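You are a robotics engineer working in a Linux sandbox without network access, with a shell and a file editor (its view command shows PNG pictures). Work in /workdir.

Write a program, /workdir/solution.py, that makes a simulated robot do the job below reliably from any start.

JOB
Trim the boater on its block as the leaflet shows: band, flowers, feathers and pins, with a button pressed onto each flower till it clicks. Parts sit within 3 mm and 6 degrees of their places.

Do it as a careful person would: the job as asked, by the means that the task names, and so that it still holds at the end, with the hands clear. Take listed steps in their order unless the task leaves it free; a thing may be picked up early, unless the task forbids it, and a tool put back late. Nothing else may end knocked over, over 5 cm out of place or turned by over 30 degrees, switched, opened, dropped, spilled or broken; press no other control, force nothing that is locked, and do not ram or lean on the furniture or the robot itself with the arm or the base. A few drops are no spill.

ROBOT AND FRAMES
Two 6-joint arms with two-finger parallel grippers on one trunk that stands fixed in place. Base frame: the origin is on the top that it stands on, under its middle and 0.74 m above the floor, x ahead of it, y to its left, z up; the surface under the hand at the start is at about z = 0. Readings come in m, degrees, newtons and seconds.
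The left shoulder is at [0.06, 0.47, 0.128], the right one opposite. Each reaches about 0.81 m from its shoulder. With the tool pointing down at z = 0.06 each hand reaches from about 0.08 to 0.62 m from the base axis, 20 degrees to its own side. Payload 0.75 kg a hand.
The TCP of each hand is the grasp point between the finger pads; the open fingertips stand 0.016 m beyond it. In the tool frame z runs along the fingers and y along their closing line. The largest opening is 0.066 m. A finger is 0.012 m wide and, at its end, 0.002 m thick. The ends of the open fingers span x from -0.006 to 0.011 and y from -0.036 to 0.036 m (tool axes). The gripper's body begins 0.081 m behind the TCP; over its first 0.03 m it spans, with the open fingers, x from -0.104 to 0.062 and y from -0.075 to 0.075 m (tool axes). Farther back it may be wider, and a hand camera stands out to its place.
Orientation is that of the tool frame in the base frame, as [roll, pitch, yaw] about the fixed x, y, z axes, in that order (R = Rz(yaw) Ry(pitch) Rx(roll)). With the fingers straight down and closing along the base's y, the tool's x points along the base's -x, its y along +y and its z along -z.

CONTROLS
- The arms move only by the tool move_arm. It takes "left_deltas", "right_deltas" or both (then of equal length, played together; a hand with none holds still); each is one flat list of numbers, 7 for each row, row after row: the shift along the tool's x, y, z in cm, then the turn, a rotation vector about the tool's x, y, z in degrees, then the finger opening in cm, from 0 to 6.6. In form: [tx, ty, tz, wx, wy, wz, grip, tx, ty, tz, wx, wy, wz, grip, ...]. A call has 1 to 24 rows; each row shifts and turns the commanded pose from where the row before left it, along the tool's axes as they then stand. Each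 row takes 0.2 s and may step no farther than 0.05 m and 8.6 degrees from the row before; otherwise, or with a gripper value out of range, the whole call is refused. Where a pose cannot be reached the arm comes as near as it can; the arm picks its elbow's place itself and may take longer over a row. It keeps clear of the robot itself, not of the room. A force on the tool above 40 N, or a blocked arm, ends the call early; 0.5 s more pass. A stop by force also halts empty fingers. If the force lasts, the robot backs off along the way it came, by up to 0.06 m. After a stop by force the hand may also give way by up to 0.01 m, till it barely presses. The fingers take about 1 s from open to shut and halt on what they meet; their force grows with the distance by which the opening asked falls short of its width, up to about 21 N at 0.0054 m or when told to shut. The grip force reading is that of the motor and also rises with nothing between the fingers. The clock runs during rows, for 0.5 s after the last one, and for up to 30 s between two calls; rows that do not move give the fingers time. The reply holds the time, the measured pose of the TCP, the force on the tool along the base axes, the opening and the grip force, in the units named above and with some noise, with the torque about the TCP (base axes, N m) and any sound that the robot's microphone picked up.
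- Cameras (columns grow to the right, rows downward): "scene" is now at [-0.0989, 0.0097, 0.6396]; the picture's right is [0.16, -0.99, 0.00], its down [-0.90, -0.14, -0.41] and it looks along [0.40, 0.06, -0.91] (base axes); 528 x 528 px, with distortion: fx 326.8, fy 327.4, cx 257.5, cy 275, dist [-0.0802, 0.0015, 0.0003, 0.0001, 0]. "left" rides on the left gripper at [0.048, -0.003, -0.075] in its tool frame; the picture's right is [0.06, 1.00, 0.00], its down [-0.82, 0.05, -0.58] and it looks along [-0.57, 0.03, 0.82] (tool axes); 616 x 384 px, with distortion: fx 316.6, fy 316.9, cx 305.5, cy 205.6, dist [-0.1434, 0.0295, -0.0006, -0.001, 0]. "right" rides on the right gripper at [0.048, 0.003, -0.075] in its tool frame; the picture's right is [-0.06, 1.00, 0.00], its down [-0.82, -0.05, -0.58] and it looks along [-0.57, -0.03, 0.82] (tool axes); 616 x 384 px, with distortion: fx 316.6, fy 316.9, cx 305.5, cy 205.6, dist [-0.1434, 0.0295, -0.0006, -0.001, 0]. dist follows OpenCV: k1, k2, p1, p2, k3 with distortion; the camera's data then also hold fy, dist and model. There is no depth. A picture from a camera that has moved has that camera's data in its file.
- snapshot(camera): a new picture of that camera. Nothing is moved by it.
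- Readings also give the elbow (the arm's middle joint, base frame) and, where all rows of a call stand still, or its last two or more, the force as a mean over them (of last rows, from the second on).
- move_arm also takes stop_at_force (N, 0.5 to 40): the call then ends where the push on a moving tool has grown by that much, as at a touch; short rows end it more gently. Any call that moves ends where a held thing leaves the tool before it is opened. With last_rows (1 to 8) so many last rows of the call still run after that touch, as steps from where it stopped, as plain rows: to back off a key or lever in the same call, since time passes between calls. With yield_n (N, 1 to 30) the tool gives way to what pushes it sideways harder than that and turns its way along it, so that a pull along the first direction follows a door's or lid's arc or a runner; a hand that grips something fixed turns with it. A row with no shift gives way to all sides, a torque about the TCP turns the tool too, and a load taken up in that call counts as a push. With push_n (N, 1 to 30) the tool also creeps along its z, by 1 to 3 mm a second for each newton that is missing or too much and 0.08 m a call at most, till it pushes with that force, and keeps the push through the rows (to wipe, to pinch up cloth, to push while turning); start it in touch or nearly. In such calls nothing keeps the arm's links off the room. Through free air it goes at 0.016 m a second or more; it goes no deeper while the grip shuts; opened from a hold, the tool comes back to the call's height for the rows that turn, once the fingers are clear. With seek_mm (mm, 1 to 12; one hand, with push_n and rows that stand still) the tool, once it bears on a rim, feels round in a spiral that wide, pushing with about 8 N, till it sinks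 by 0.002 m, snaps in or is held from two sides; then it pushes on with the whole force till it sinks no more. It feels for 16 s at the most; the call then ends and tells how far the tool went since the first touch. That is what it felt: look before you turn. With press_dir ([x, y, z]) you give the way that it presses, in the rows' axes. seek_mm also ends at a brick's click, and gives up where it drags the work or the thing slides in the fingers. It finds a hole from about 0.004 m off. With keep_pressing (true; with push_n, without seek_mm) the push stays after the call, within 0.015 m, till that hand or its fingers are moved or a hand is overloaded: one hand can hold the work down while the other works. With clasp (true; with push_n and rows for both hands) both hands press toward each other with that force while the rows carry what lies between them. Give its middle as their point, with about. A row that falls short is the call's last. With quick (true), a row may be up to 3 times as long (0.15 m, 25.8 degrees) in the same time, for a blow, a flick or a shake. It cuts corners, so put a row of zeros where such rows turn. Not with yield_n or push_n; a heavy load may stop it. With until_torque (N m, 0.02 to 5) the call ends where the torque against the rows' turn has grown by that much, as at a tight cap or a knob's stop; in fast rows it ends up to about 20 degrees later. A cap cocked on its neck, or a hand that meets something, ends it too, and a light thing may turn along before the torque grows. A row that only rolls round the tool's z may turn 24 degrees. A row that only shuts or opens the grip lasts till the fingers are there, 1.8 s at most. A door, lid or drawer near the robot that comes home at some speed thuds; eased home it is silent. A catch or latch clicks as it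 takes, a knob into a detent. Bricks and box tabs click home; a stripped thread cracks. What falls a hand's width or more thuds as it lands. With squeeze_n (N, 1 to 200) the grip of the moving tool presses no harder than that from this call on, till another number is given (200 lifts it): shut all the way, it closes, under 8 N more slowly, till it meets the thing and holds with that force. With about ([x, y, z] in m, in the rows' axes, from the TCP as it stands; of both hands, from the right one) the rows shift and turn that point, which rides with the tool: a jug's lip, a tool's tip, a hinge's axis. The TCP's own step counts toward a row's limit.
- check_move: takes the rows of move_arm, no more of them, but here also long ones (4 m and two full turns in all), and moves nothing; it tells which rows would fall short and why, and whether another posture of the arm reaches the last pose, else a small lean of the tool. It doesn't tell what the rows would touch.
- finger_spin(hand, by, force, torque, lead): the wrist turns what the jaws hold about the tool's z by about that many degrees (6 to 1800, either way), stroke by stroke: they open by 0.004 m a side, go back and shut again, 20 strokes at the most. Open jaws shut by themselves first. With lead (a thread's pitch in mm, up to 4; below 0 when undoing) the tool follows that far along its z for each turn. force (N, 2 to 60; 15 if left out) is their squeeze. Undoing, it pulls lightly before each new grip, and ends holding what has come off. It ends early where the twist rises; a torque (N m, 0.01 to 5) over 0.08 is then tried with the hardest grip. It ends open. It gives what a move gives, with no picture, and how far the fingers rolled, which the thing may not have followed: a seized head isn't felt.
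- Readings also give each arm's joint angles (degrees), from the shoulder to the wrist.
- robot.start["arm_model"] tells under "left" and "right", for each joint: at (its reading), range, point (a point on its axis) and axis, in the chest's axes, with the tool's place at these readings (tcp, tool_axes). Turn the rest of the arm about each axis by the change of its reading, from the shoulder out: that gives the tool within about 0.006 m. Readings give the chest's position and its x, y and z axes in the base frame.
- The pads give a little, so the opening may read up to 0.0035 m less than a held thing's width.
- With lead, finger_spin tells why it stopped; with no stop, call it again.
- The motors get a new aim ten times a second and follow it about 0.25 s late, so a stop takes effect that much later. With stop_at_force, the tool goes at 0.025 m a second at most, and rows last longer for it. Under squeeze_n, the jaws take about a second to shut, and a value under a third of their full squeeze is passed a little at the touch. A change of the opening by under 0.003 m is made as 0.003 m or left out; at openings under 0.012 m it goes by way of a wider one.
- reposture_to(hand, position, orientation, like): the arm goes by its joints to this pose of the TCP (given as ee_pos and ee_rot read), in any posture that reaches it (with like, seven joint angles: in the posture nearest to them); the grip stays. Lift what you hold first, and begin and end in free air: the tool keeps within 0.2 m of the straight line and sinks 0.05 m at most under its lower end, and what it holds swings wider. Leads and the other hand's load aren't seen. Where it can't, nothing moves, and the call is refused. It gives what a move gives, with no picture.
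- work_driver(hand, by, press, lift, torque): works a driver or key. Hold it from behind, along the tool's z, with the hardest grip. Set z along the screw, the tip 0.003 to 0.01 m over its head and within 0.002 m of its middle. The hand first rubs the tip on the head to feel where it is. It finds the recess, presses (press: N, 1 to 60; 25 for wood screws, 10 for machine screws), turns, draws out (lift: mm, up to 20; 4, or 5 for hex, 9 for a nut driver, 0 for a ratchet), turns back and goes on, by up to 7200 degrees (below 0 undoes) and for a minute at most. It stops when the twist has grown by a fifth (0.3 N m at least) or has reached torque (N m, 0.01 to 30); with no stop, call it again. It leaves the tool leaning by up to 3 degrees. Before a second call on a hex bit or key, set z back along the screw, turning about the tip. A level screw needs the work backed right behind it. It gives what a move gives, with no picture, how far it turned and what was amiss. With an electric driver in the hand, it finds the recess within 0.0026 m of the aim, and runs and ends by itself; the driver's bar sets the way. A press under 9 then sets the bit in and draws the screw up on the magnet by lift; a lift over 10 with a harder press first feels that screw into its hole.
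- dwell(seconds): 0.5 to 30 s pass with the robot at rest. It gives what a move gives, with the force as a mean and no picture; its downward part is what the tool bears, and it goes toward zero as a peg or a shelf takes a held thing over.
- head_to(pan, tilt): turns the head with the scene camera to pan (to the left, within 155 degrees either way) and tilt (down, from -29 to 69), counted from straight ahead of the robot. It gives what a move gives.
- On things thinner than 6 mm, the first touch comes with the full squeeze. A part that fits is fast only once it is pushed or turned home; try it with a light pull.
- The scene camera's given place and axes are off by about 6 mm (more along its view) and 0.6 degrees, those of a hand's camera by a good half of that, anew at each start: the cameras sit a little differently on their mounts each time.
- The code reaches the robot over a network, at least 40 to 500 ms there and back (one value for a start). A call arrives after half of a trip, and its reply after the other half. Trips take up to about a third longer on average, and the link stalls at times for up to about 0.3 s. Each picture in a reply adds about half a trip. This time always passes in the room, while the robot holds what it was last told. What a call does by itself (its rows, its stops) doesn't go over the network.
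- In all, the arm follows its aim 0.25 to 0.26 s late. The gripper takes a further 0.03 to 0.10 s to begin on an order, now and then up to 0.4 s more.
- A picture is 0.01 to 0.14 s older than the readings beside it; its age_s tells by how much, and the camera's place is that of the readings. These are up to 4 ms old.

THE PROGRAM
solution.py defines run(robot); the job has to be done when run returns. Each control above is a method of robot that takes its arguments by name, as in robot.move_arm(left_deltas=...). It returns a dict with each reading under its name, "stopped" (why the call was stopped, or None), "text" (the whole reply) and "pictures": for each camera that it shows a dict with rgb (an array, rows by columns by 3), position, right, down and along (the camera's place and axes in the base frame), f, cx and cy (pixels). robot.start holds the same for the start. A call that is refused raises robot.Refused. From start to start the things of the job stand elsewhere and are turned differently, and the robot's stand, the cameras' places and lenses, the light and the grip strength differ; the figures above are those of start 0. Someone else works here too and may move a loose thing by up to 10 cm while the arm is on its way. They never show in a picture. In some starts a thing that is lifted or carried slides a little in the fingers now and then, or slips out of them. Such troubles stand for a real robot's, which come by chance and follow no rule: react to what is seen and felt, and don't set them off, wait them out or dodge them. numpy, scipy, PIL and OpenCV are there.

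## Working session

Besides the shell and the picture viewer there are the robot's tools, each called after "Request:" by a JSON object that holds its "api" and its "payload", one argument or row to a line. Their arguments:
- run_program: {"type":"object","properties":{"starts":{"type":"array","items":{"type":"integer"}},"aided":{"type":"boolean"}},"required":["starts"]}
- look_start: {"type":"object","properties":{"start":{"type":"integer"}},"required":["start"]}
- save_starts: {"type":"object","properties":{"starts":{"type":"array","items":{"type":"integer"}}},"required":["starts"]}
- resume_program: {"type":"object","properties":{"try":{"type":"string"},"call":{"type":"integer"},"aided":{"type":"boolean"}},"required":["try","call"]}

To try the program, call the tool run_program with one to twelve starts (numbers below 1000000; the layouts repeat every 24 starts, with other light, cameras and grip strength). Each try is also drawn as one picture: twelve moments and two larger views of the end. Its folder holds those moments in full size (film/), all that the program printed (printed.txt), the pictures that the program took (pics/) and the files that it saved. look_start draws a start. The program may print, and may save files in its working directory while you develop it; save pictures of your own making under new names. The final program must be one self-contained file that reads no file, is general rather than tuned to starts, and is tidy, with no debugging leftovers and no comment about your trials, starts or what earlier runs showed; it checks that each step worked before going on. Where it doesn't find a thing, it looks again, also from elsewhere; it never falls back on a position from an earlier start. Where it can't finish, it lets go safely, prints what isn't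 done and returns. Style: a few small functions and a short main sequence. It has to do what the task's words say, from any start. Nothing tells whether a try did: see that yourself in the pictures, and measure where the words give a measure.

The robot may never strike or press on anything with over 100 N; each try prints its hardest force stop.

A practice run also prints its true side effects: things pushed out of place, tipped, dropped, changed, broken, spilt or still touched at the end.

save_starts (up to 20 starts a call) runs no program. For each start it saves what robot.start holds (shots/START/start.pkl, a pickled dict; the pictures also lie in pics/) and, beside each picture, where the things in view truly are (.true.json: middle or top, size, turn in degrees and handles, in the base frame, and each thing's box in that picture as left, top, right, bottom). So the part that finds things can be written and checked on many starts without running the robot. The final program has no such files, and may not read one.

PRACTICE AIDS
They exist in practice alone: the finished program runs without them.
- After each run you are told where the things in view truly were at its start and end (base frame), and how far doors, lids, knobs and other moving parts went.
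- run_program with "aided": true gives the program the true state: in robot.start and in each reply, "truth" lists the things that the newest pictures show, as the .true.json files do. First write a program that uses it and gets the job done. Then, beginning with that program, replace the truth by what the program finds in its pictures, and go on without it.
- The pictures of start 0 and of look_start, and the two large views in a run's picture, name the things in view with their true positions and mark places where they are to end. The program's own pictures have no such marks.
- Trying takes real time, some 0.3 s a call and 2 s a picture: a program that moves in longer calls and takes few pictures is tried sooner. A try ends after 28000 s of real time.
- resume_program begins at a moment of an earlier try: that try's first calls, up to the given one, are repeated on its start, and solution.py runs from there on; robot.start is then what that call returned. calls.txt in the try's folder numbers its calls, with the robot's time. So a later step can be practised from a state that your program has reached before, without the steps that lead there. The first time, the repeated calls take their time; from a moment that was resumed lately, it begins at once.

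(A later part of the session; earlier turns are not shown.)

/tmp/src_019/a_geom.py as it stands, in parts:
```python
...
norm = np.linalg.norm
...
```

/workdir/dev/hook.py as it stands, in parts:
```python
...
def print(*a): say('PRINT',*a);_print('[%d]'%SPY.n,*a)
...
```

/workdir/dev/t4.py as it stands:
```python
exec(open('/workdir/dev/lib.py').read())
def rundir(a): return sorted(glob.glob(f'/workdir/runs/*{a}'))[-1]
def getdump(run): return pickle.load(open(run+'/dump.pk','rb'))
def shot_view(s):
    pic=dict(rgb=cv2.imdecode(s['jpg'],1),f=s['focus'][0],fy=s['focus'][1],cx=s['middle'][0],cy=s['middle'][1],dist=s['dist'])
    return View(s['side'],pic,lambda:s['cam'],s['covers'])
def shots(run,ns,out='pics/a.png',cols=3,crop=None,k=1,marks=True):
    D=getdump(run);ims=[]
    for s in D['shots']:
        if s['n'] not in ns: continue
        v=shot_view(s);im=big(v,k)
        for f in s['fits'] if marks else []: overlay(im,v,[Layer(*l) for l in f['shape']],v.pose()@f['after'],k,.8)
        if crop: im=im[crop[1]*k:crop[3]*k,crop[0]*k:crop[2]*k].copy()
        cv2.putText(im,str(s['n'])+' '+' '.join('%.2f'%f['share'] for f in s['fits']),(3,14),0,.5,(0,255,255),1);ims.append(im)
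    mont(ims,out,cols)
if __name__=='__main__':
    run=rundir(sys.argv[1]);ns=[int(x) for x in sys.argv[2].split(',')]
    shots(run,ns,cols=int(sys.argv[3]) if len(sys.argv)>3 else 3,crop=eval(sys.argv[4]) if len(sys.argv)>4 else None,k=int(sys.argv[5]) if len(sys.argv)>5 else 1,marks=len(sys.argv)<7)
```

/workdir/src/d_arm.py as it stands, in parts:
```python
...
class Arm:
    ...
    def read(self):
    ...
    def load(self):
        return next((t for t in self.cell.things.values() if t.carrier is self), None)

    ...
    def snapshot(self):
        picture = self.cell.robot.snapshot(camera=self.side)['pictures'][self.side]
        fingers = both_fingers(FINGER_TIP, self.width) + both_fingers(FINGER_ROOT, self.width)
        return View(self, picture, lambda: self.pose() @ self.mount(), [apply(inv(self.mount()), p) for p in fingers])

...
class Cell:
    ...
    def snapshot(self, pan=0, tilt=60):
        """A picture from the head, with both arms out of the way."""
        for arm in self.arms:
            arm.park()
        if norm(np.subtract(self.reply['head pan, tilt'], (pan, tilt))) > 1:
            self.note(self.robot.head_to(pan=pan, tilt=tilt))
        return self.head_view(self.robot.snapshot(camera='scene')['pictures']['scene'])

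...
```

View /workdir/runs/022_start59/film.png

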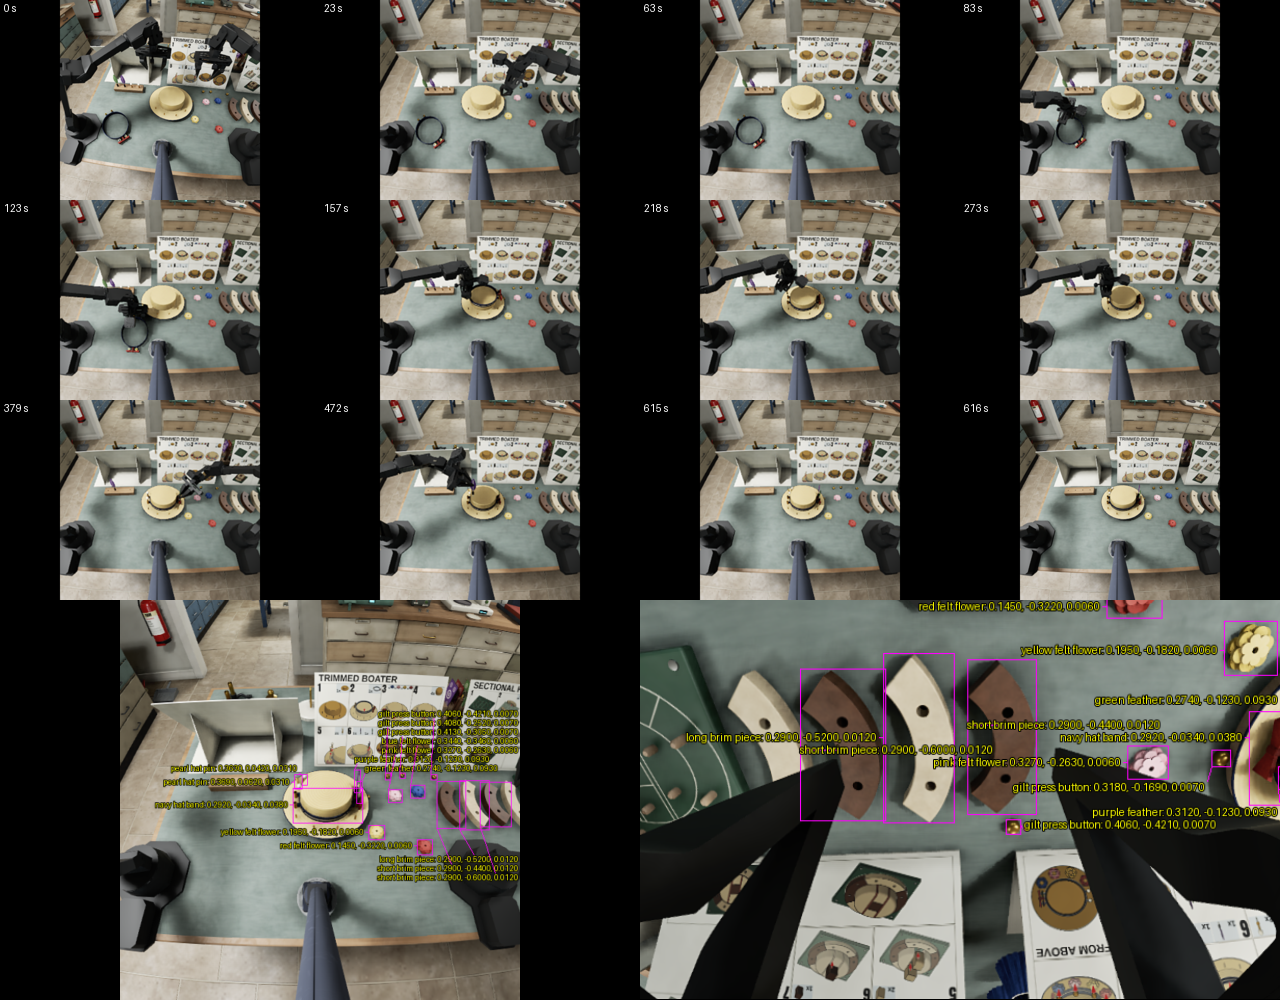

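```bash
cd /workdir && cat dev/t5.py; python3 dev/t5.py 022_start59 209 218 green band boater; python3 dev/c1.py 022_start59 right 209 217; grep descend runs/022_start59/log.txt | awk -F'[][]' '$2>=205 && $2<218'; python3 dev/t4.py 022_start59 205,209,217,221 2
```

```text
exec(open('/workdir/dev/t4.py').read().split("if __name__")[0])
run=rundir(sys.argv[1]);a,b=int(sys.argv[2]),int(sys.argv[3]);names=sys.argv[4:]
np.set_printoptions(precision=1,suppress=True,linewidth=220)
for n,name,kw,r in getdump(run)['log']:
    if a<=n<=b:
        tr=' '.join(f"{t['name'][-8:]} {np.array(t['centre'])*1e3} {t['yaw']} {t['tilt']}" for t in r.get('truth') or [] if any(x in t['name'] for x in names))
        h=[s for s in SIDE if s+'_deltas' in kw]
        if h:
            h=h[0];d=np.reshape(kw[h+'_deltas'],(-1,7))
            print(n,h[0],len(d),'p',np.array(r[h+'_ee_pos'])*1e3,np.array(r[h+'_ee_rot']),'w %.1f'%(r[h+'_gripper_width']*1e3),'F',r[h+'_wrist_force'],r.get('stopped') or '',r.get('heard') or '',tr)
        else: print(n,name,tr)
209 snapshot hat band [293. -36.  38.] -89.0 0  feather [ 273. -123.  124.] 2.0 3 n boater [292. -31.  55.] -90.0 0
210 r 4 p [ 265.3 -132.9   79.4] [173.3  50.9 -61.3] w 7.7 F [-0.6, -0.5, 2.9]   hat band [293. -36.  38.] -89.0 0  feather [ 276. -121.  121.] 0.0 4 n boater [292. -31.  55.] -90.0 0
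211 r 3 p [ 264.6 -132.3   77.1] [172.3  51.2 -62.4] w 7.7 F [0.9, 0.1, 2.7]   hat band [293. -36.  38.] -89.0 0  feather [ 276. -120.  118.] 0.0 4 n boater [292. -31.  55.] -90.0 0
212 r 5 p [ 263.9 -132.    71.2] [172.7  51.2 -61.6] w 7.7 F [-0.3, -0.8, 2.5]   hat band [293. -36.  38.] -89.0 0  feather [ 276. -120.  112.] 0.0 4 n boater [292. -31.  55.] -90.0 0
213 r 5 p [ 264.1 -132.1   64.4] [172.6  51.1 -61.7] w 7.7 F [0.0, -0.8, 4.2]   hat band [293. -36.  38.] -89.0 0  feather [ 276. -120.  105.] 0.0 4 n boater [292. -31.  55.] -90.0 0
214 r 5 p [ 263.7 -132.6   59.1] [172.2  51.1 -62.2] w 7.8 F [-0.6, -0.8, 2.2]  thud hat band [292. -34.  38.] -89.0 0  feather [ 276. -119.  103.] 14.0 5 n boater [292. -30.  55.] -92.0 0
215 r 4 p [ 263.4 -133.3   56. ] [172.1  50.9 -62.4] w 7.6 F [1.3, 0.0, 3.7]   hat band [292. -34.  38.] -89.0 0  feather [ 275. -120.   99.] 14.0 5 n boater [292. -30.  55.] -92.0 0
216 r 4 p [ 262.7 -133.3   52.1] [172.6  50.9 -61.5] w 7.6 F [1.5, -1.0, 2.5]   hat band [292. -34.  38.] -89.0 0  feather [ 275. -120.   96.] 14.0 4 n boater [292. -30.  55.] -92.0 0
217 snapshot hat band [292. -34.  38.] -89.0 0  feather [ 274. -120.   95.] 14.0 4 n boater [292. -30.  55.] -92.0 0
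218 r 5 p [ 262.4 -133.1   51.2] [172.3  51.1 -61.8] w 19.6 F [-0.6, -1.1, 3.0]   hat band [292. -34.  38.] -89.0 0  feather [ 274. -119.   93.] 14.0 4 n boater [292. -30.  55.] -92.0 0
210  4 dqc [ -0.00   0.43   0.18   0.95  -0.62   1.12] dq [ -0.02   0.46   0.02   0.54  -0.68   1.24] e [  0.17   0.55   0.36   0.39  -0.26   0.12]
211  3 dqc [ -0.00   0.41   0.18   0.38  -0.09  -0.47] dq [  0.01   0.45   0.12   0.50   0.00   0.01] e [  0.16   0.51   0.41   0.27  -0.35  -0.36]
212  5 dqc [  0.00   0.74   0.30   0.26  -0.49  -1.19] dq [  0.12   0.80   0.17   0.23  -0.42  -1.27] e [  0.04   0.45   0.55   0.30  -0.42  -0.28]
213  5 dqc [  0.00   0.76   0.27   0.13  -0.62  -0.57] dq [ -0.00   0.89   0.22   0.31  -0.61  -0.92] e [  0.04   0.33   0.60   0.12  -0.44   0.07]
214  5 dqc [  0.00   0.78   0.25   0.18  -0.46  -0.60] dq [ -0.04   0.64   0.34   0.39  -0.45  -0.64] e [  0.08   0.47   0.50  -0.09  -0.45   0.11]
215  4 dqc [  0.00   0.49   0.15   0.14  -0.25  -0.69] dq [  0.00   0.24   0.28   0.07  -0.41  -0.28] e [  0.08   0.71   0.37  -0.02  -0.29  -0.30]
216  4 dqc [  0.00   0.46   0.13   0.33  -0.17  -1.09] dq [  0.09   0.53   0.09   0.11  -0.25  -1.04] e [ -0.00   0.64   0.41   0.21  -0.22  -0.35]
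[208]    descend left -0.9 [ 0.6  1.2  0.7 -0.3  0.9  0.4] [1.2, -0.7, 2.8]
[211]    descend left 1.1 [-1.3 -1.5 -0.  -1.1  0.5  2. ] [0.9, 0.1, 2.7]
[216]    descend left 0.1 [-0.5 -0.9  0.5 -1.2  1.1  1.7] [1.5, -1.0, 2.5]
```

View /workdir/pics/a.png

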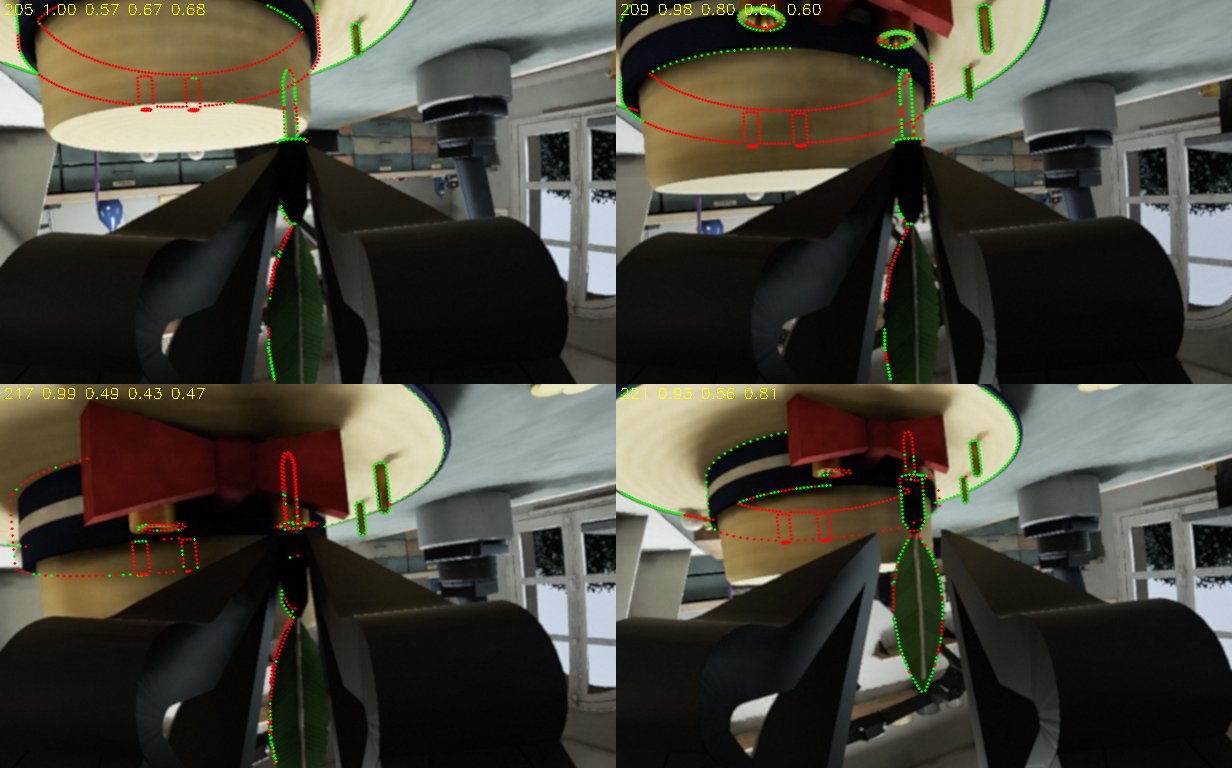

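```bash
cd /workdir && cat > dev/t7.py <<'E'
# band and hat yaw over time
exec(open('/workdir/dev/t4.py').read().split("if __name__")[0])
for a in sys.argv[1:]:
    D=getdump(rundir(a));last=None;out=[];h=b=None
    for n,name,kw,r in D['log']:
        for t in r.get('truth') or []:
            if 'boater' in t['name']: h=t
            if 'band' in t['name']: b=t
        if h and b and b['centre'][2]<.1 and norm(np.subtract(h['centre'],b['centre'])[:2])<.02:
            s=(h['yaw']+90,b['yaw']+90)
            if s!=last: out.append('%d:h%d b%d'%(n,*s));last=s
    print(a,' '.join(out))
E
python3 dev/t7.py 022_start49 022_start59 022_start61 022_start62; for s in 49 61 62; do echo == $s; grep -E "GRIP|let go|PRINT|!!|inspect" runs/022_start$s/log.txt | cut -c1-110 | awk '!/GRIP/ || !seen[$3 $4]++'; done
```

```text
022_start49 47:h0 b0 63:h2 b1 186:h2 b0
022_start59 76:h0 b0 92:h1 b0 128:h0 b1 214:h-2 b1
022_start61 77:h0 b0 126:h2 b5 228:h2 b6 247:h2 b5
022_start62 79:h0 b0 127:h1 b1 130:h2 b3
== 49
[20] GRIP band left 2 2.8
[67]  let go [ 1.7  0.1 -0.5  0.1  0.2 -1.2] hat [292. -30.  55.] -88.0 0 band [292. -36.  38.] -89.0 0
[67] GRIP first pin left 0 0.7
[102]  let go [ -1.   -0.    0.3  -0.6   1.9 -31.7] hat [292. -30.  55.] -88.0 0 band [292. -36.  38.] -89.0 0
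[102] GRIP second pin left 0 0.4
[137]  let go [-0.5 -0.3  0.4 -1.2 -0.3 -0.5] hat [292. -30.  55.] -88.0 0 band [292. -36.  38.] -89.0 0
[137] GRIP green feather left 2 8.5
[194]  let go [ 0.6  0.6  0.1 -1.1 -0.1  2.6] hat [292. -30.  55.] -88.0 0 band [292. -36.  38.] -90.0 0
[214]  let go [ 0.2 -0.7  0.1 -4.   0.4 -2.5] hat [292. -30.  55.] -88.0 0 band [292. -36.  38.] -90.0 0
[227]  let go [-0.4  0.3  0.1  0.2  0.8  1. ] hat [292. -30.  55.] -88.0 0 band [292. -36.  38.] -90.0 0
[227] GRIP purple feather left 2 8.1
[288]  let go [-0.2  0.3  0.2 -1.7 -0.6  1.9] hat [292. -30.  55.] -88.0 0 band [292. -36.  38.] -90.0 0
[304]  let go [-0.1  0.2  0.1 -0.  -0.5  0.9] hat [292. -30.  55.] -88.0 0 band [292. -36.  38.] -90.0 0
[321] PRINT The boater is trimmed.
[322] PRINT hat yaw 2 | bba -0,-3,0 y-2 t0 | fpi 2,-3,-0 y0 t0 BAD | spi 3,-0,-0 y0 t0 BAD | gfe -2,-0,0 y-1 t
[322] PRINT calls 322 pictures 66 time 597.2 cpu 41
== 61
[20] GRIP band left 11 9.3
[50]  let go  hat [292. -30.  55.] -90.0 0 band [121. 161.  13.] -121.0 0
[95]  let go [ 0.3 -0.5 -0.8 -0.1  0.2 -0.4] hat [292. -30.  55.] -90.0 0 band [291. -34.  38.] -90.0 0
[95] GRIP first pin left 0 0.4
[129]  let go [-0.9 -0.2  0.4 -1.3  1.5  0.6] hat [292. -30.  55.] -88.0 0 band [293. -35.  38.] -85.0 0
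[129] GRIP second pin left 0 0.3
[178]  let go [-0.9 -0.1  0.4 -0.1  0.8  0.4] hat [292. -30.  55.] -88.0 0 band [293. -35.  38.] -85.0 0
[178] GRIP green feather left 2 8.6
[234]  let go [-0.5 -0.   0.1 -0.4  0.1  4.5] hat [292. -30.  55.] -88.0 0 band [293. -35.  38.] -84.0 0
[251]  let go [-0.1 -1.   0.  -0.7 -0.9  0.7] hat [292. -30.  55.] -88.0 0 band [293. -35.  38.] -85.0 0
[251] GRIP purple feather left 2 8.7
[303]  let go [-0.5  0.2  0.2 -1.4 -0.7  2.9] hat [292. -30.  55.] -88.0 0 band [293. -35.  38.] -85.0 0
[320]  let go [ 0.  -0.   0.1  0.2 -0.7 -1.1] hat [292. -30.  55.] -88.0 0 band [293. -35.  38.] -85.0 0
[338] PRINT The boater is trimmed.
[339] PRINT hat yaw 2 | bba 1,-2,0 y3 t0 | fpi -5,-1,-0 y0 t0 BAD | spi -5,-2,-0 y0 t0 BAD | gfe 7,-0,0 y3 t0 
[339] PRINT calls 339 pictures 73 time 578.8 cpu 43
== 62
[20] GRIP band left 9 9.2
[52]  let go  hat [342.  20.  55.] -90.0 0 band [106. 130.  13.] -61.0 0
[99]  let go [-0.  -0.4 -0.6 -0.   0.1 -0.1] hat [342.  20.  55.] -90.0 0 band [342.  17.  38.] -90.0 0
[99] GRIP first pin left 0 0.7
[133]  let go [ -0.7   0.3   0.3   1.2   0.5 -30. ] hat [342.  20.  55.] -88.0 0 band [342.  16.  38.] -87.0 0
[133] GRIP second pin left 0 0.4
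[170]  let go [-0.7  0.   0.4  0.4  1.1 -0.3] hat [342.  20.  55.] -88.0 0 band [342.  16.  38.] -87.0 0
[170] GRIP green feather left 2 9.3
[225]  let go [ 0.5  0.7  0.1 -1.7 -0.4  2.4] hat [342.  20.  55.] -88.0 0 band [342.  16.  38.] -87.0 0
[241]  let go [-0.1 -0.2 -0.1  0.2 -0.7  1.9] hat [342.  20.  55.] -88.0 0 band [342.  16.  38.] -87.0 0
[241] GRIP purple feather left 2 8.7
[299]  let go [-0.6 -0.   0.1 -0.7 -0.3  3.6] hat [342.  20.  55.] -88.0 0 band [342.  15.  38.] -87.0 0
[318]  let go [ 0.2 -0.  -0.   0.1 -0.7 -0.6] hat [342.  20.  55.] -88.0 0 band [342.  15.  38.] -87.0 0
[336] PRINT The boater is trimmed.
[337] PRINT hat yaw 2 | bba -0,-2,0 y1 t0 | fpi -2,-1,-0 y0 t0 | spi -2,-2,-0 y0 t0 | gfe 2,1,0 y1 t0 | pfe 1,
[337] PRINT calls 337 pictures 70 time 622.0 cpu 42
```

```bash
cd /workdir && for s in "61 114 130" "62 118 134"; do set -- $s; python3 dev/t5.py 022_start$1 $2 $3 "hat pin" band boater | sed -E 's/ hat pin \[[0-9. -]* 38.\] [-0-9.]* 0//g; s/hat band/B/; s/n boater/H/; s/ hat pin/P/g' | cut -c1-200; grep -E "hold|descend|glance" runs/022_start$1/log.txt | awk -F'[][]' -v a=$2 -v b=$3 '$2>=a-6 && $2<=b' | cut -c1-200; done
```

```text
114 l 4 p [318.6  66.3 126.8] [177.5  -3.7  82.1] w 13.5 F [0.3, -2.7, 3.1]   B [291. -34.  38.] -90.0 0 P [312.  65.  97.] -122.0 1  H [292. -30.  55.] -90.0 0
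115 l 4 p [317.6  67.3 122.5] [177.7  -3.9  82.3] w 13.5 F [1.4, -2.2, 3.1]   B [291. -34.  38.] -90.0 0 P [311.  66.  93.] -122.0 1  H [292. -30.  55.] -90.0 0
116 snapshot B [291. -34.  38.] -90.0 0 P [311.  66.  93.] -122.0 1  H [292. -30.  55.] -90.0 0
117 l 4 p [318.   67.3 120.1] [177.6  -3.8  82.3] w 13.5 F [0.8, -0.2, 3.9]   B [291. -34.  38.] -90.0 0 P [311.  66.  90.] -122.0 1  H [292. -30.  55.] -90.0 0
118 l 4 p [318.2  67.2 116.9] [177.8  -3.9  81.8] w 13.5 F [1.1, -1.2, 3.2]   B [291. -34.  38.] -90.0 0 P [311.  66.  87.] -123.0 1  H [292. -30.  55.] -90.0 0
119 l 5 p [317.5  67.9 111. ] [177.9  -3.9  81.7] w 13.5 F [0.3, -0.7, 3.1]   B [291. -34.  38.] -90.0 0 P [311.  66.  81.] -123.0 1  H [292. -30.  55.] -90.0 0
120 l 5 p [318.2  66.8 105.6] [177.8  -3.8  81.6] w 13.5 F [0.1, -0.2, 3.0]   B [291. -34.  38.] -90.0 0 P [311.  65.  76.] -123.0 1  H [292. -30.  55.] -90.0 0
121 l 5 p [318.3  66.7  99. ] [177.8  -3.8  81.6] w 13.5 F [-0.2, -0.1, 2.9]   B [291. -34.  38.] -90.0 0 P [311.  65.  69.] -122.0 1  H [292. -30.  55.] -90.0 0
122 l 4 p [318.2  67.   95.5] [177.8  -3.8  81.6] w 13.5 F [-0.2, -0.9, 3.7]   B [291. -34.  38.] -90.0 0 P [311.  65.  65.] -122.0 1  H [292. -30.  55.] -90.0 0
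123 l 4 p [317.4  67.7  91.7] [178.   -3.9  81.8] w 13.5 F [0.7, -1.2, 3.4]   B [291. -34.  38.] -90.0 0 P [311.  66.  62.] -122.0 1  H [292. -30.  55.] -90.0 0
124 l 3 p [317.5  67.5  91.3] [178.   -3.8  81.8] w 13.5 F [0.3, -2.9, 4.6]   B [291. -34.  38.] -90.0 0 P [311.  66.  62.] -122.0 1  H [292. -30.  55.] -90.0 0
125 snapshot B [291. -34.  38.] -90.0 0 P [311.  66.  62.] -122.0 1  H [292. -30.  55.] -90.0 0
126 l 5 p [317.7  67.1  91.1] [177.9  -3.8  81.8] w 25.5 F [0.1, -0.8, 1.3]   B [293. -35.  38.] -85.0 0 P [304.  65.  62.] -119.0 4  H [292. -30.  55.] -88.0 0
127 l 3 p [318.8  66.   99.7] [177.8  -3.9  81.9] w 25.5 F [3.9, -7.4, -2.2]   B [293. -35.  38.] -85.0 0 P [305.  65.  62.] -119.0 5  H [292. -30.  55.] -88.0 0
128 l 6 p [319.6  64.7 147.1] [177.6  -3.9  82.6] w 25.5 F [1.2, -2.1, -4.9]   B [293. -35.  38.] -85.0 0 P [303.  65.  61.] -119.0 0  H [292. -30.  55.] -88.0 0
129 snapshot B [293. -35.  38.] -85.0 0 P [303.  65.  61.] -119.0 0  H [292. -30.  55.] -88.0 0
130 l 9 p [370.3 160.3 140. ] [178.7  -4.1  88.8] w 28.3 F [7.6, -9.9, 0.9]   B [293. -35.  38.] -85.0 0 P [303.  65.  61.] -119.0 0  H [292. -30.  55.] -88.0 0
[111]    hold l 0.99(0.2) 0.85(0.2) 0.73(0.2) first pin [312.8  62.6 104.1] yaw -89.4 tilt 0.8 TRUE [311.  66. 115.] -121.0 0 | in hand [ 0.4 -0.4  0.6 -0.6  0.1  2.3] w13.5
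[115]    descend left -0.5 [ 0.7 -0.4  0.5  0.2 -0.2 -0. ] [1.4, -2.2, 3.1]
[116]    hold l 0.99(0.1) 0.87(0.2) 0.63(0.0) 0.67(1.1) first pin [312.8  62.2  81.1] yaw -90.2 tilt 0.3 TRUE [311.  66.  93.] -122.0 1 | in hand [ 0.7 -0.4 -0.4 -0.4  0.4  2.7] w13.5
[118]    descend left -0.1 [ 0.3  0.3  0.1  0.1 -0.   0.1] [1.1, -1.2, 3.2]
[124]    descend left -0.7 [ 0.4 -0.1  0.7  0.3 -0.1 -0.2] [0.3, -2.9, 4.6]
[125]    hold l 0.96(0.1) 0.90(0.2) 0.78(2.1) first pin [313.4  63.2  51.7] yaw -90.3 tilt 0.8 TRUE [311.  66.  62.] -122.0 1 | in hand [-0.3  0.1  1.2  0.3  0.8  2.7] w13.5
[129]    glance l 1.00(0.7) 0.87(1.3) 1.00(1.0) first pin [304.3  62.6  50.9] yaw -84.3 tilt 2.1 TRUE [303.  65.  61.] -119.0 0
118 l 4 p [358.7 116.7 131.1] [-177.3    2.5   59.9] w 13.5 F [1.7, -1.9, 2.9]   B [342.  17.  38.] -90.0 0 P [361. 116.  96.] -60.0 0  H [342.  20.  55.] -90.0 0
119 l 3 p [358.1 116.1 128.7] [-177.3    2.5   59.7] w 13.5 F [-0.1, -1.6, 3.5]   B [342.  17.  38.] -90.0 0 P [361. 116.  94.] -60.0 0  H [342.  20.  55.] -90.0 0
120 snapshot B [342.  17.  38.] -90.0 0 P [361. 116.  94.] -60.0 0  H [342.  20.  55.] -90.0 0
121 l 4 p [358.1 115.6 124.3] [-177.6    2.7   58.9] w 13.5 F [1.8, -2.1, 2.0]   B [342.  17.  38.] -90.0 0 P [361. 115.  90.] -61.0 0  H [342.  20.  55.] -90.0 0
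122 l 3 p [358.  116.1 121.5] [-177.6    2.7   58.8] w 13.5 F [1.0, -2.4, 2.6]   B [342.  17.  38.] -90.0 0 P [360. 115.  87.] -61.0 0  H [342.  20.  55.] -90.0 0
123 l 5 p [357.8 116.  115.1] [-177.1    2.5   58.8] w 13.5 F [-2.6, 2.9, 0.8]   B [342.  17.  38.] -90.0 0 P [360. 116.  80.] -61.0 0  H [342.  20.  55.] -90.0 0
124 l 5 p [358.1 116.  110.9] [-177.2    2.6   59.1] w 13.5 F [0.3, -0.3, 3.9]   B [342.  17.  38.] -90.0 0 P [360. 115.  76.] -61.0 0  H [342.  20.  55.] -90.0 0
125 l 5 p [357.9 116.  104.3] [-177.4    2.6   59.2] w 13.5 F [1.0, -1.3, 3.9]   B [342.  17.  38.] -90.0 0 P [360. 115.  70.] -61.0 0  H [342.  20.  55.] -90.0 0
126 l 4 p [358.2 115.9 100.4] [-177.4    2.6   59.2] w 13.5 F [0.1, -1.2, 4.0]   B [342.  17.  38.] -90.0 0 P [360. 115.  66.] -61.0 0  H [342.  20.  55.] -90.0 0
127 l 4 p [358.8 115.1  97.4] [-177.4    2.6   59.2] w 13.5 F [-0.3, -0.9, 2.7]   B [342.  16.  38.] -89.0 0 P [360. 115.  63.] -61.0 2  H [343.  20.  55.] -89.0 0
128 l 3 p [358.7 115.3  97.2] [-177.3    2.5   59.1] w 13.5 F [-1.2, 1.2, -0.1]   B [342.  16.  38.] -89.0 0 P [360. 115.  63.] -61.0 2  H [343.  20.  55.] -89.0 0
129 snapshot B [342.  16.  38.] -89.0 0 P [360. 115.  63.] -61.0 2  H [343.  20.  55.] -89.0 0
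130 l 5 p [359.3 116.7  95.9] [-177.4    2.2   59. ] w 25.4 F [-0.8, 0.8, 1.2]   B [342.  16.  38.] -87.0 0 P [356. 116.  61.] -72.0 0  H [342.  20.  55.] -88.0 0
131 l 3 p [359.4 116.9 103.3] [-177.5    2.2   59. ] w 25.4 F [1.3, 0.1, -6.0]   B [342.  16.  38.] -87.0 0 P [356. 116.  61.] -72.0 0  H [342.  20.  55.] -88.0 0
132 l 6 p [360.6 117.4 153. ] [-177.6    2.1   58.6] w 25.4 F [1.5, -3.1, -3.6]   B [342.  16.  38.] -87.0 0 P [356. 116.  61.] -72.0 0  H [342.  20.  55.] -88.0 0
133 snapshot B [342.  16.  38.] -87.0 0 P [356. 116.  61.] -72.0 0  H [342.  20.  55.] -88.0 0
134 l 11 p [419.9 285.6 140.1] [-178.     3.    77.7] w 28.4 F [8.9, -5.6, 1.3]   B [342.  16.  38.] -87.0 0 P [356. 116.  61.] -72.0 0 
[115]    hold l 1.00(0.4) 0.83(0.5) 0.83(0.4) first pin [353.  111.7 104.5] yaw -120.4 tilt 0.5 TRUE [360. 116. 116.] -60.0 0 | in hand [ 1.   0.4 -1.5  0.5 -0.1  0.3] w13.5
[119]    descend left 0.2 [ 0.1  0.1 -0.2 -0.   0.  -0.2] [-0.1, -1.6, 3.5]
[120]    hold l 0.98(0.1) 0.84(0.1) 0.76(0.2) first pin [353.4 111.6  82.3] yaw -119.9 tilt 0.3 TRUE [361. 116.  94.] -60.0 0 | in hand [ 0.8  0.3 -1.6  0.4  0.1  0.9] w13.5
[122]    descend left 0.0 [-0.1 -0.  -0.  -0.1 -0.   0.2] [1.0, -2.4, 2.6]
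[128]    descend left 0.7 [-0.6  0.8 -0.7  0.2  0.1  0.1] [-1.2, 1.2, -0.1]
[129]    hold l 0.96(0.7) 0.81(0.3) 0.92(2.2) first pin [352.3 112.2  51.7] yaw -120.4 tilt 3.4 TRUE [360. 115.  63.] -61.0 2 | in hand [ 0.3 -1.6 -0.6 -2.7  0.1  1.3] w13.5
[133]    glance l 1.00(0.8) 0.72(0.5) 0.94(0.9) first pin [349.2 112.4  50.4] yaw -117.9 tilt 1.1 TRUE [356. 116.  61.] -72.0 0
```

```bash
cd /workdir && sed -n 124,128p runs/022_start61/calls.txt | cut -c1-200; cat > solution.py <<'E'
import numpy as np
def show(tag,r):
    print(tag,'w%.1f'%(r['left_gripper_width']*1e3),r['left_grip_force'],r['left_ee_pos'],r['left_wrist_force'],[(t['name'][-4:],t['centre'],t['yaw'],t['tilt']) for t in r.get('truth') or [] if any(k in t['name'] for k in('band','boater','hat pin')) and t['centre'][1]<.12])
def run(robot):
    robot.snapshot(camera='left')
    show('dwell',robot.dwell(seconds=2))
    for sq in (10,5,2):
        show('sq%d'%sq,robot.move_arm(left_deltas=[0,0,0,0,0,0,0]*4,squeeze_n=sq))
    for w in (1.4,1.7,2.0,2.3,2.6):
        show(w,robot.move_arm(left_deltas=[0,0,0,0,0,0,w]*3))
E
```

```text
124 209.6 s move_arm
125 209.7 s snapshot
126 211.9 s move_arm
127 213.2 s move_arm
128 215.0 s move_arm
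```

Request:
{"api": "resume_program", "payload": {
  "try": "022_start61",
  "call": 125,
  "aided": true
}}

```text
start 61: the program ran to its end; ended at 223 s after 10 calls; force stops 0; side effects: none; picture: runs/023_start61/film.png
truly, at the start (base frame, m): navy hat band middle [0.127, 0.245, 0.013], turned -68.0 degrees; green feather middle [0.356, 0.308, 0.07], turned -86.0 degrees; pearl hat pin middle [0.362, 0.208, 0.038], turned -86.0 degrees; purple feather middle [0.36, 0.258, 0.07], turned -86.0 degrees; pearl hat pin middle [0.366, 0.158, 0.038], turned -86.0 degrees; red felt flower middle [0.124, -0.158, 0.006], turned -173.0 degrees; yellow felt flower middle [0.234, -0.344, 0.006], turned -90.0 degrees; pink felt flower middle [0.188, -0.242, 0.006], turned 76.0 degrees; blue felt flower middle [0.052, -0.208, 0.006], turned 177.0 degrees; gilt press button middle [0.448, -0.001, 0.007], turned 110.0 degrees; gilt press button middle [0.392, -0.255, 0.007], turned -157.0 degrees; gilt press button middle [0.143, -0.36, 0.007], turned -22.0 degrees; gilt press button middle [0.296, -0.373, 0.007], turned -1.0 degrees; plain boater middle [0.292, -0.03, 0.055], turned -90.0 degrees; feather holder middle [0.36, 0.233, 0.014], turned -86.0 degrees; leaflet middle [0.526, 0.26, 0.133], turned 90.0 degrees
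truly, at the end (base frame, m): navy hat band middle [0.291, -0.034, 0.038], turned -90.0 degrees; green feather middle [0.356, 0.308, 0.07], turned -86.0 degrees; pearl hat pin middle [0.311, 0.065, 0.061], turned -122.0 degrees; purple feather middle [0.36, 0.258, 0.07], turned -86.0 degrees; pearl hat pin middle [0.366, 0.158, 0.038], turned -86.0 degrees; red felt flower middle [0.124, -0.158, 0.006], turned -173.0 degrees; yellow felt flower middle [0.234, -0.344, 0.006], turned -90.0 degrees; pink felt flower middle [0.188, -0.242, 0.006], turned 76.0 degrees; blue felt flower middle [0.052, -0.208, 0.006], turned 177.0 degrees; gilt press button middle [0.448, -0.001, 0.007], turned 110.0 degrees; gilt press button middle [0.392, -0.255, 0.007], turned -157.0 degrees; gilt press button middle [0.143, -0.36, 0.007], turned -22.0 degrees; gilt press button middle [0.296, -0.373, 0.007], turned -1.0 degrees; plain boater middle [0.292, -0.03, 0.055], turned -90.0 degrees; feather holder middle [0.36, 0.233, 0.014], turned -86.0 degrees; long brim piece middle [0.29, -0.52, 0.012], turned 0.0 degrees
dwell w13.5 32.7 [0.3174, 0.0671, 0.0914] [0.5, -1.8, 5.2] [('band', [0.291, -0.034, 0.038], -90.0, 0), (' pin', [0.311, 0.065, 0.062], -122.0, 1), ('ater', [0.292, -0.03, 0.055], -90.0, 0)]
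sq10 w13.9 11.3 [0.3174, 0.0669, 0.0914] [2.6, -3.9, 4.4] [('band', [0.291, -0.034, 0.038], -90.0, 0), (' pin', [0.311, 0.065, 0.062], -122.0, 0), ('ater', [0.292, -0.03, 0.055], -90.0, 0)]
sq5 w14.1 6.7 [0.3176, 0.0668, 0.0912] [1.8, -3.2, 4.2] [('band', [0.291, -0.034, 0.038], -90.0, 0), (' pin', [0.311, 0.065, 0.062], -122.0, 0), ('ater', [0.292, -0.03, 0.055], -90.0, 0)]
sq2 w14.3 3.8 [0.3177, 0.0666, 0.0912] [1.7, -3.0, 4.8] [('band', [0.291, -0.034, 0.038], -90.0, 0), (' pin', [0.311, 0.065, 0.062], -122.0, 1), ('ater', [0.292, -0.03, 0.055], -90.0, 0)]
1.4 w13.5 32.4 [0.3178, 0.0666, 0.0912] [-0.5, 1.1, 1.8] [('band', [0.291, -0.034, 0.038], -90.0, 0), (' pin', [0.311, 0.065, 0.062], -122.0, 1), ('ater', [0.292, -0.03, 0.055], -90.0, 0)]
1.7 w17.5 0.0 [0.3179, 0.0668, 0.0911] [0.1, 0.9, 0.8] [('band', [0.291, -0.034, 0.038], -90.0, 0), (' pin', [0.311, 0.065, 0.061], -122.0, 0), ('ater', [0.292, -0.03, 0.055], -90.0, 0)]
2.0 w20.3 0.1 [0.3179, 0.0671, 0.0902] [1.9, -4.1, 2.4] [('band', [0.291, -0.034, 0.038], -90.0, 0), (' pin', [0.311, 0.065, 0.061], -122.0, 0), ('ater', [0.292, -0.03, 0.055], -90.0, 0)]
2.3 w23.4 0.1 [0.3178, 0.0672, 0.0901] [1.4, -1.8, 1.3] [('band', [0.291, -0.034, 0.038], -90.0, 0), (' pin', [0.311, 0.065, 0.061], -122.0, 0), ('ater', [0.292, -0.03, 0.055], -90.0, 0)]
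2.6 w26.4 0.0 [0.3178, 0.0672, 0.0899] [1.5, -1.9, 2.5] [('band', [0.291, -0.034, 0.038], -90.0, 0), (' pin', [0.311, 0.065, 0.061], -122.0, 0), ('ater', [0.292, -0.03, 0.055], -90.0, 0)]
```

```bash
cd /workdir && cat > solution.py <<'E'
import numpy as np
def show(tag,r):
    print(tag,'w%.1f'%(r['left_gripper_width']*1e3),r['left_grip_force'],r['left_ee_pos'],[(t['name'][-4:],t['centre'],t['yaw'],t['tilt']) for t in r.get('truth') or [] if any(k in t['name'] for k in('band','boater','hat pin')) and t['centre'][1]<.12])
def run(robot):
    for k in range(4):
        show('open',robot.move_arm(left_deltas=[0,0,0,0,0,0,2.55]*5))
        if k<3: show('shut',robot.move_arm(left_deltas=[0,0,0,0,0,0,0]*5))
E
```

```text
(no output)
```

Request:
{"api": "resume_program", "payload": {
  "try": "022_start61",
  "call": 125,
  "aided": true
}}

```text
start 61: the program ran to its end; ended at 223 s after 7 calls; force stops 0; side effects: none; picture: runs/024_start61/film.png
truly, at the start (base frame, m): navy hat band middle [0.127, 0.245, 0.013], turned -68.0 degrees; green feather middle [0.356, 0.308, 0.07], turned -86.0 degrees; pearl hat pin middle [0.362, 0.208, 0.038], turned -86.0 degrees; purple feather middle [0.36, 0.258, 0.07], turned -86.0 degrees; pearl hat pin middle [0.366, 0.158, 0.038], turned -86.0 degrees; red felt flower middle [0.124, -0.158, 0.006], turned -173.0 degrees; yellow felt flower middle [0.234, -0.344, 0.006], turned -90.0 degrees; pink felt flower middle [0.188, -0.242, 0.006], turned 76.0 degrees; blue felt flower middle [0.052, -0.208, 0.006], turned 177.0 degrees; gilt press button middle [0.448, -0.001, 0.007], turned 110.0 degrees; gilt press button middle [0.392, -0.255, 0.007], turned -157.0 degrees; gilt press button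 middle [0.143, -0.36, 0.007], turned -22.0 degrees; gilt press button middle [0.296, -0.373, 0.007], turned -1.0 degrees; plain boater middle [0.292, -0.03, 0.055], turned -90.0 degrees; feather holder middle [0.36, 0.233, 0.014], turned -86.0 degrees; leaflet middle [0.526, 0.26, 0.133], turned 90.0 degrees
truly, at the end (base frame, m): navy hat band middle [0.293, -0.035, 0.038], turned -87.0 degrees; green feather middle [0.356, 0.308, 0.07], turned -86.0 degrees; pearl hat pin middle [0.307, 0.064, 0.061], turned -119.0 degrees; purple feather middle [0.36, 0.258, 0.07], turned -86.0 degrees; pearl hat pin middle [0.366, 0.158, 0.038], turned -86.0 degrees; red felt flower middle [0.124, -0.158, 0.006], turned -173.0 degrees; yellow felt flower middle [0.234, -0.344, 0.006], turned -90.0 degrees; pink felt flower middle [0.188, -0.242, 0.006], turned 76.0 degrees; blue felt flower middle [0.052, -0.208, 0.006], turned 177.0 degrees; gilt press button middle [0.448, -0.001, 0.007], turned 110.0 degrees; gilt press button middle [0.392, -0.255, 0.007], turned -157.0 degrees; gilt press button middle [0.143, -0.36, 0.007], turned -22.0 degrees; gilt press button middle [0.296, -0.373, 0.007], turned -1.0 degrees; plain boater middle [0.292, -0.03, 0.055], turned -88.0 degrees; feather holder middle [0.36, 0.233, 0.014], turned -86.0 degrees; long brim piece middle [0.29, -0.52, 0.012], turned 0.0 degrees
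open w25.5 0.1 [0.3176, 0.0668, 0.0913] [('band', [0.292, -0.035, 0.038], -87.0, 0), (' pin', [0.305, 0.064, 0.062], -121.0, 0), ('ater', [0.292, -0.03, 0.055], -88.0, 0)]
shut w13.3 32.8 [0.3176, 0.0667, 0.0912] [('band', [0.293, -0.035, 0.038], -87.0, 0), (' pin', [0.309, 0.064, 0.062], -121.0, 6), ('ater', [0.292, -0.03, 0.055], -88.0, 0)]
open w25.3 0.1 [0.3177, 0.067, 0.0901] [('band', [0.293, -0.035, 0.038], -87.0, 0), (' pin', [0.307, 0.064, 0.061], -120.0, 0), ('ater', [0.292, -0.03, 0.055], -88.0, 0)]
shut w13.3 32.8 [0.3177, 0.067, 0.09] [('band', [0.293, -0.035, 0.038], -87.0, 0), (' pin', [0.309, 0.064, 0.062], -120.0, 6), ('ater', [0.292, -0.03, 0.055], -88.0, 0)]
open w25.3 0.1 [0.3176, 0.0671, 0.0898] [('band', [0.293, -0.035, 0.038], -87.0, 0), (' pin', [0.307, 0.064, 0.061], -120.0, 0), ('ater', [0.292, -0.03, 0.055], -88.0, 0)]
shut w13.3 32.9 [0.3177, 0.0671, 0.0898] [('band', [0.293, -0.035, 0.038], -87.0, 0), (' pin', [0.309, 0.064, 0.062], -119.0, 6), ('ater', [0.292, -0.03, 0.055], -88.0, 0)]
open w25.3 0.1 [0.3176, 0.0672, 0.0896] [('band', [0.293, -0.035, 0.038], -87.0, 0), (' pin', [0.307, 0.064, 0.061], -119.0, 0), ('ater', [0.292, -0.03, 0.055], -88.0, 0)]
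```

```bash
cd /workdir && python3 - <<'E'
import pickle,numpy as np
D=pickle.load(open('/workdir/runs/022_start59/dump.pk','rb'))
rows=[np.reshape(kw['right_deltas'],(-1,7)) for n,name,kw,r in D['log'] if n in (214,215,216)]
rows=[r.tolist() for R in rows for r in R if abs(r[:6]).max()>1e-6]
open('solution.py','w').write('''import numpy as np
ROWS=%r
def show(tag,r):
    print(tag,'w%%.1f'%%(r['right_gripper_width']*1e3),r['right_ee_pos'][2],r['right_wrist_force'],r.get('heard') or '',*['%%s %%d,%%d,%%d y%%d t%%d'%%(t['name'][-3:],*np.round(np.array(t['centre'])*1e3),t['yaw'],t['tilt']) for t in r.get('truth') or [] if any(k in t['name'] for k in('band','boater','hat pin','green f'))])
def run(robot):
    robot.snapshot(camera='right')
    for row in ROWS:
        for k in range(2):
            show('',robot.move_arm(right_deltas=[v/2 for v in row[:6]]+row[6:]))
        robot.snapshot(camera='right')
'''%rows)
print(np.round(rows,2))
E
```

```text
[[ 0.17  0.01  0.12 -0.06  0.05  0.09  0.  ]
 [ 0.17  0.01  0.12 -0.06  0.05  0.09  0.  ]
 [ 0.17  0.01  0.12 -0.06  0.05  0.09  0.  ]
 [ 0.15  0.01  0.11 -0.06  0.03 -0.07  0.  ]
 [ 0.15  0.01  0.12 -0.06  0.02 -0.07  0.  ]
 [ 0.11  0.    0.11 -0.03 -0.07 -0.24  0.  ]
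 [ 0.11  0.    0.11 -0.03 -0.07 -0.24  0.  ]]
```

Request:
{"api": "resume_program", "payload": {
  "try": "022_start59",
  "call": 213,
  "aided": true
}}

```text
start 59: the program ran to its end; ended at 399 s after 22 calls; force stops 0; side effects: ht feather0 is still touched; picture: runs/025_start59/film.png
truly, at the start (base frame, m): navy hat band middle [0.102, 0.274, 0.013], turned -138.0 degrees; green feather middle [0.377, 0.338, 0.07], turned -89.0 degrees; pearl hat pin middle [0.377, 0.238, 0.038], turned -89.0 degrees; purple feather middle [0.378, 0.288, 0.07], turned -89.0 degrees; pearl hat pin middle [0.377, 0.188, 0.038], turned -89.0 degrees; red felt flower middle [0.145, -0.322, 0.006], turned 37.0 degrees; yellow felt flower middle [0.195, -0.182, 0.006], turned -157.0 degrees; pink felt flower middle [0.327, -0.263, 0.006], turned -76.0 degrees; blue felt flower middle [0.344, -0.346, 0.006], turned 23.0 degrees; gilt press button middle [0.318, -0.169, 0.007], turned 140.0 degrees; gilt press button middle [0.413, -0.305, 0.007], turned -137.0 degrees; gilt press button middle [0.408, -0.252, 0.007], turned 12.0 degrees; gilt press button middle [0.406, -0.421, 0.007], turned -116.0 degrees; plain boater middle [0.292, -0.03, 0.055], turned -90.0 degrees; leaflet middle [0.548, -0.206, 0.133], turned -91.0 degrees; feather holder middle [0.376, 0.263, 0.014], turned -89.0 degrees
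truly, at the end (base frame, m): navy hat band middle [0.291, -0.035, 0.038], turned -89.0 degrees; green feather middle [0.275, -0.12, 0.093], turned 0.0 degrees; pearl hat pin middle [0.265, 0.055, 0.048], turned -84.0 degrees; purple feather middle [0.377, 0.288, 0.07], turned -89.0 degrees; pearl hat pin middle [0.271, 0.065, 0.061], turned -38.0 degrees; red felt flower middle [0.145, -0.322, 0.006], turned 37.0 degrees; yellow felt flower middle [0.195, -0.182, 0.006], turned -157.0 degrees; pink felt flower middle [0.327, -0.263, 0.006], turned -76.0 degrees; blue felt flower middle [0.344, -0.346, 0.006], turned 23.0 degrees; gilt press button middle [0.413, -0.305, 0.007], turned -137.0 degrees; gilt press button middle [0.408, -0.252, 0.007], turned 12.0 degrees; gilt press button middle [0.406, -0.421, 0.007], turned -116.0 degrees; plain boater middle [0.291, -0.03, 0.055], turned -90.0 degrees; leaflet middle [0.548, -0.206, 0.133], turned -91.0 degrees; short brim piece middle [0.29, -0.44, 0.012], turned 90.0 degrees; feather holder middle [0.376, 0.263, 0.014], turned -89.0 degrees
 w7.7 0.0639 [1.0, -0.2, 3.0]  and 293,-35,38 y-90 t0 her 276,-120,105 y-1 t4 pin 311,64,61 y-58 t0 pin 273,63,61 y-92 t0 ter 292,-31,55 y-90 t0
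 w7.7 0.0618 [-1.5, -2.3, 2.4]  and 293,-35,38 y-90 t0 her 275,-120,102 y-1 t5 pin 311,64,61 y-58 t0 pin 273,63,61 y-92 t0 ter 292,-31,55 y-90 t0
 w7.7 0.0613 [-1.8, -1.5, 2.1]  and 291,-35,38 y-89 t0 her 275,-120,102 y-1 t5 pin 265,54,48 y-84 t132 pin 271,64,61 y-38 t0 ter 291,-30,55 y-90 t0
 w7.7 0.0607 [-0.9, -1.0, 1.5]  and 291,-35,38 y-89 t0 her 275,-120,101 y-1 t5 pin 265,54,48 y-84 t132 pin 271,64,61 y-38 t0 ter 291,-30,55 y-90 t0
 w7.7 0.0597 [-0.4, -1.4, 2.8]  and 291,-35,38 y-89 t0 her 275,-120,100 y-1 t5 pin 265,54,48 y-84 t132 pin 271,64,61 y-38 t0 ter 291,-30,55 y-90 t0
 w7.7 0.0586 [-1.2, -0.7, 3.1]  and 291,-35,38 y-89 t0 her 275,-120,99 y-1 t5 pin 265,54,48 y-84 t132 pin 271,64,61 y-38 t0 ter 291,-30,55 y-90 t0
 w7.7 0.0581 [-0.1, -1.0, 3.2]  and 291,-35,38 y-89 t0 her 275,-120,98 y-1 t5 pin 265,54,48 y-84 t132 pin 271,64,61 y-38 t0 ter 291,-30,55 y-90 t0
 w7.7 0.0568 [0.4, -0.3, 2.7]  and 291,-35,38 y-89 t0 her 275,-120,97 y0 t5 pin 265,54,48 y-84 t132 pin 271,64,61 y-38 t0 ter 291,-30,55 y-90 t0
 w7.7 0.0563 [0.7, -0.9, 2.6]  and 291,-35,38 y-89 t0 her 275,-120,97 y0 t5 pin 265,54,48 y-84 t132 pin 271,64,61 y-38 t0 ter 291,-30,55 y-90 t0
 w7.7 0.055 [0.8, -1.7, 3.6]  and 291,-35,38 y-89 t0 her 275,-120,95 y-1 t5 pin 265,54,48 y-84 t132 pin 271,64,61 y-38 t0 ter 291,-30,55 y-90 t0
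 w7.7 0.054 [-0.5, 0.2, 2.0]  and 291,-35,38 y-89 t0 her 275,-120,94 y0 t5 pin 265,54,48 y-84 t132 pin 271,64,61 y-38 t0 ter 291,-30,55 y-90 t0
 w7.7 0.0525 [-1.3, -0.8, 3.7]  and 291,-35,38 y-89 t0 her 275,-120,93 y0 t5 pin 265,54,48 y-84 t132 pin 271,64,61 y-38 t0 ter 291,-30,55 y-90 t0
 w7.7 0.0524 [-0.6, -0.9, 2.9]  and 291,-35,38 y-89 t0 her 275,-120,93 y0 t5 pin 265,54,48 y-84 t132 pin 271,64,61 y-38 t0 ter 291,-30,55 y-90 t0
 w7.7 0.0523 [1.0, -0.9, 4.2]  and 291,-35,38 y-89 t0 her 275,-120,93 y0 t4 pin 265,55,48 y-84 t132 pin 271,65,61 y-38 t0 ter 291,-30,55 y-90 t0
```

```bash
cd /workdir && python3 dev/t4.py 022_start59 192,205,209,287 4 "(230,40,350,384)" 3
```

```text
(no output)
```

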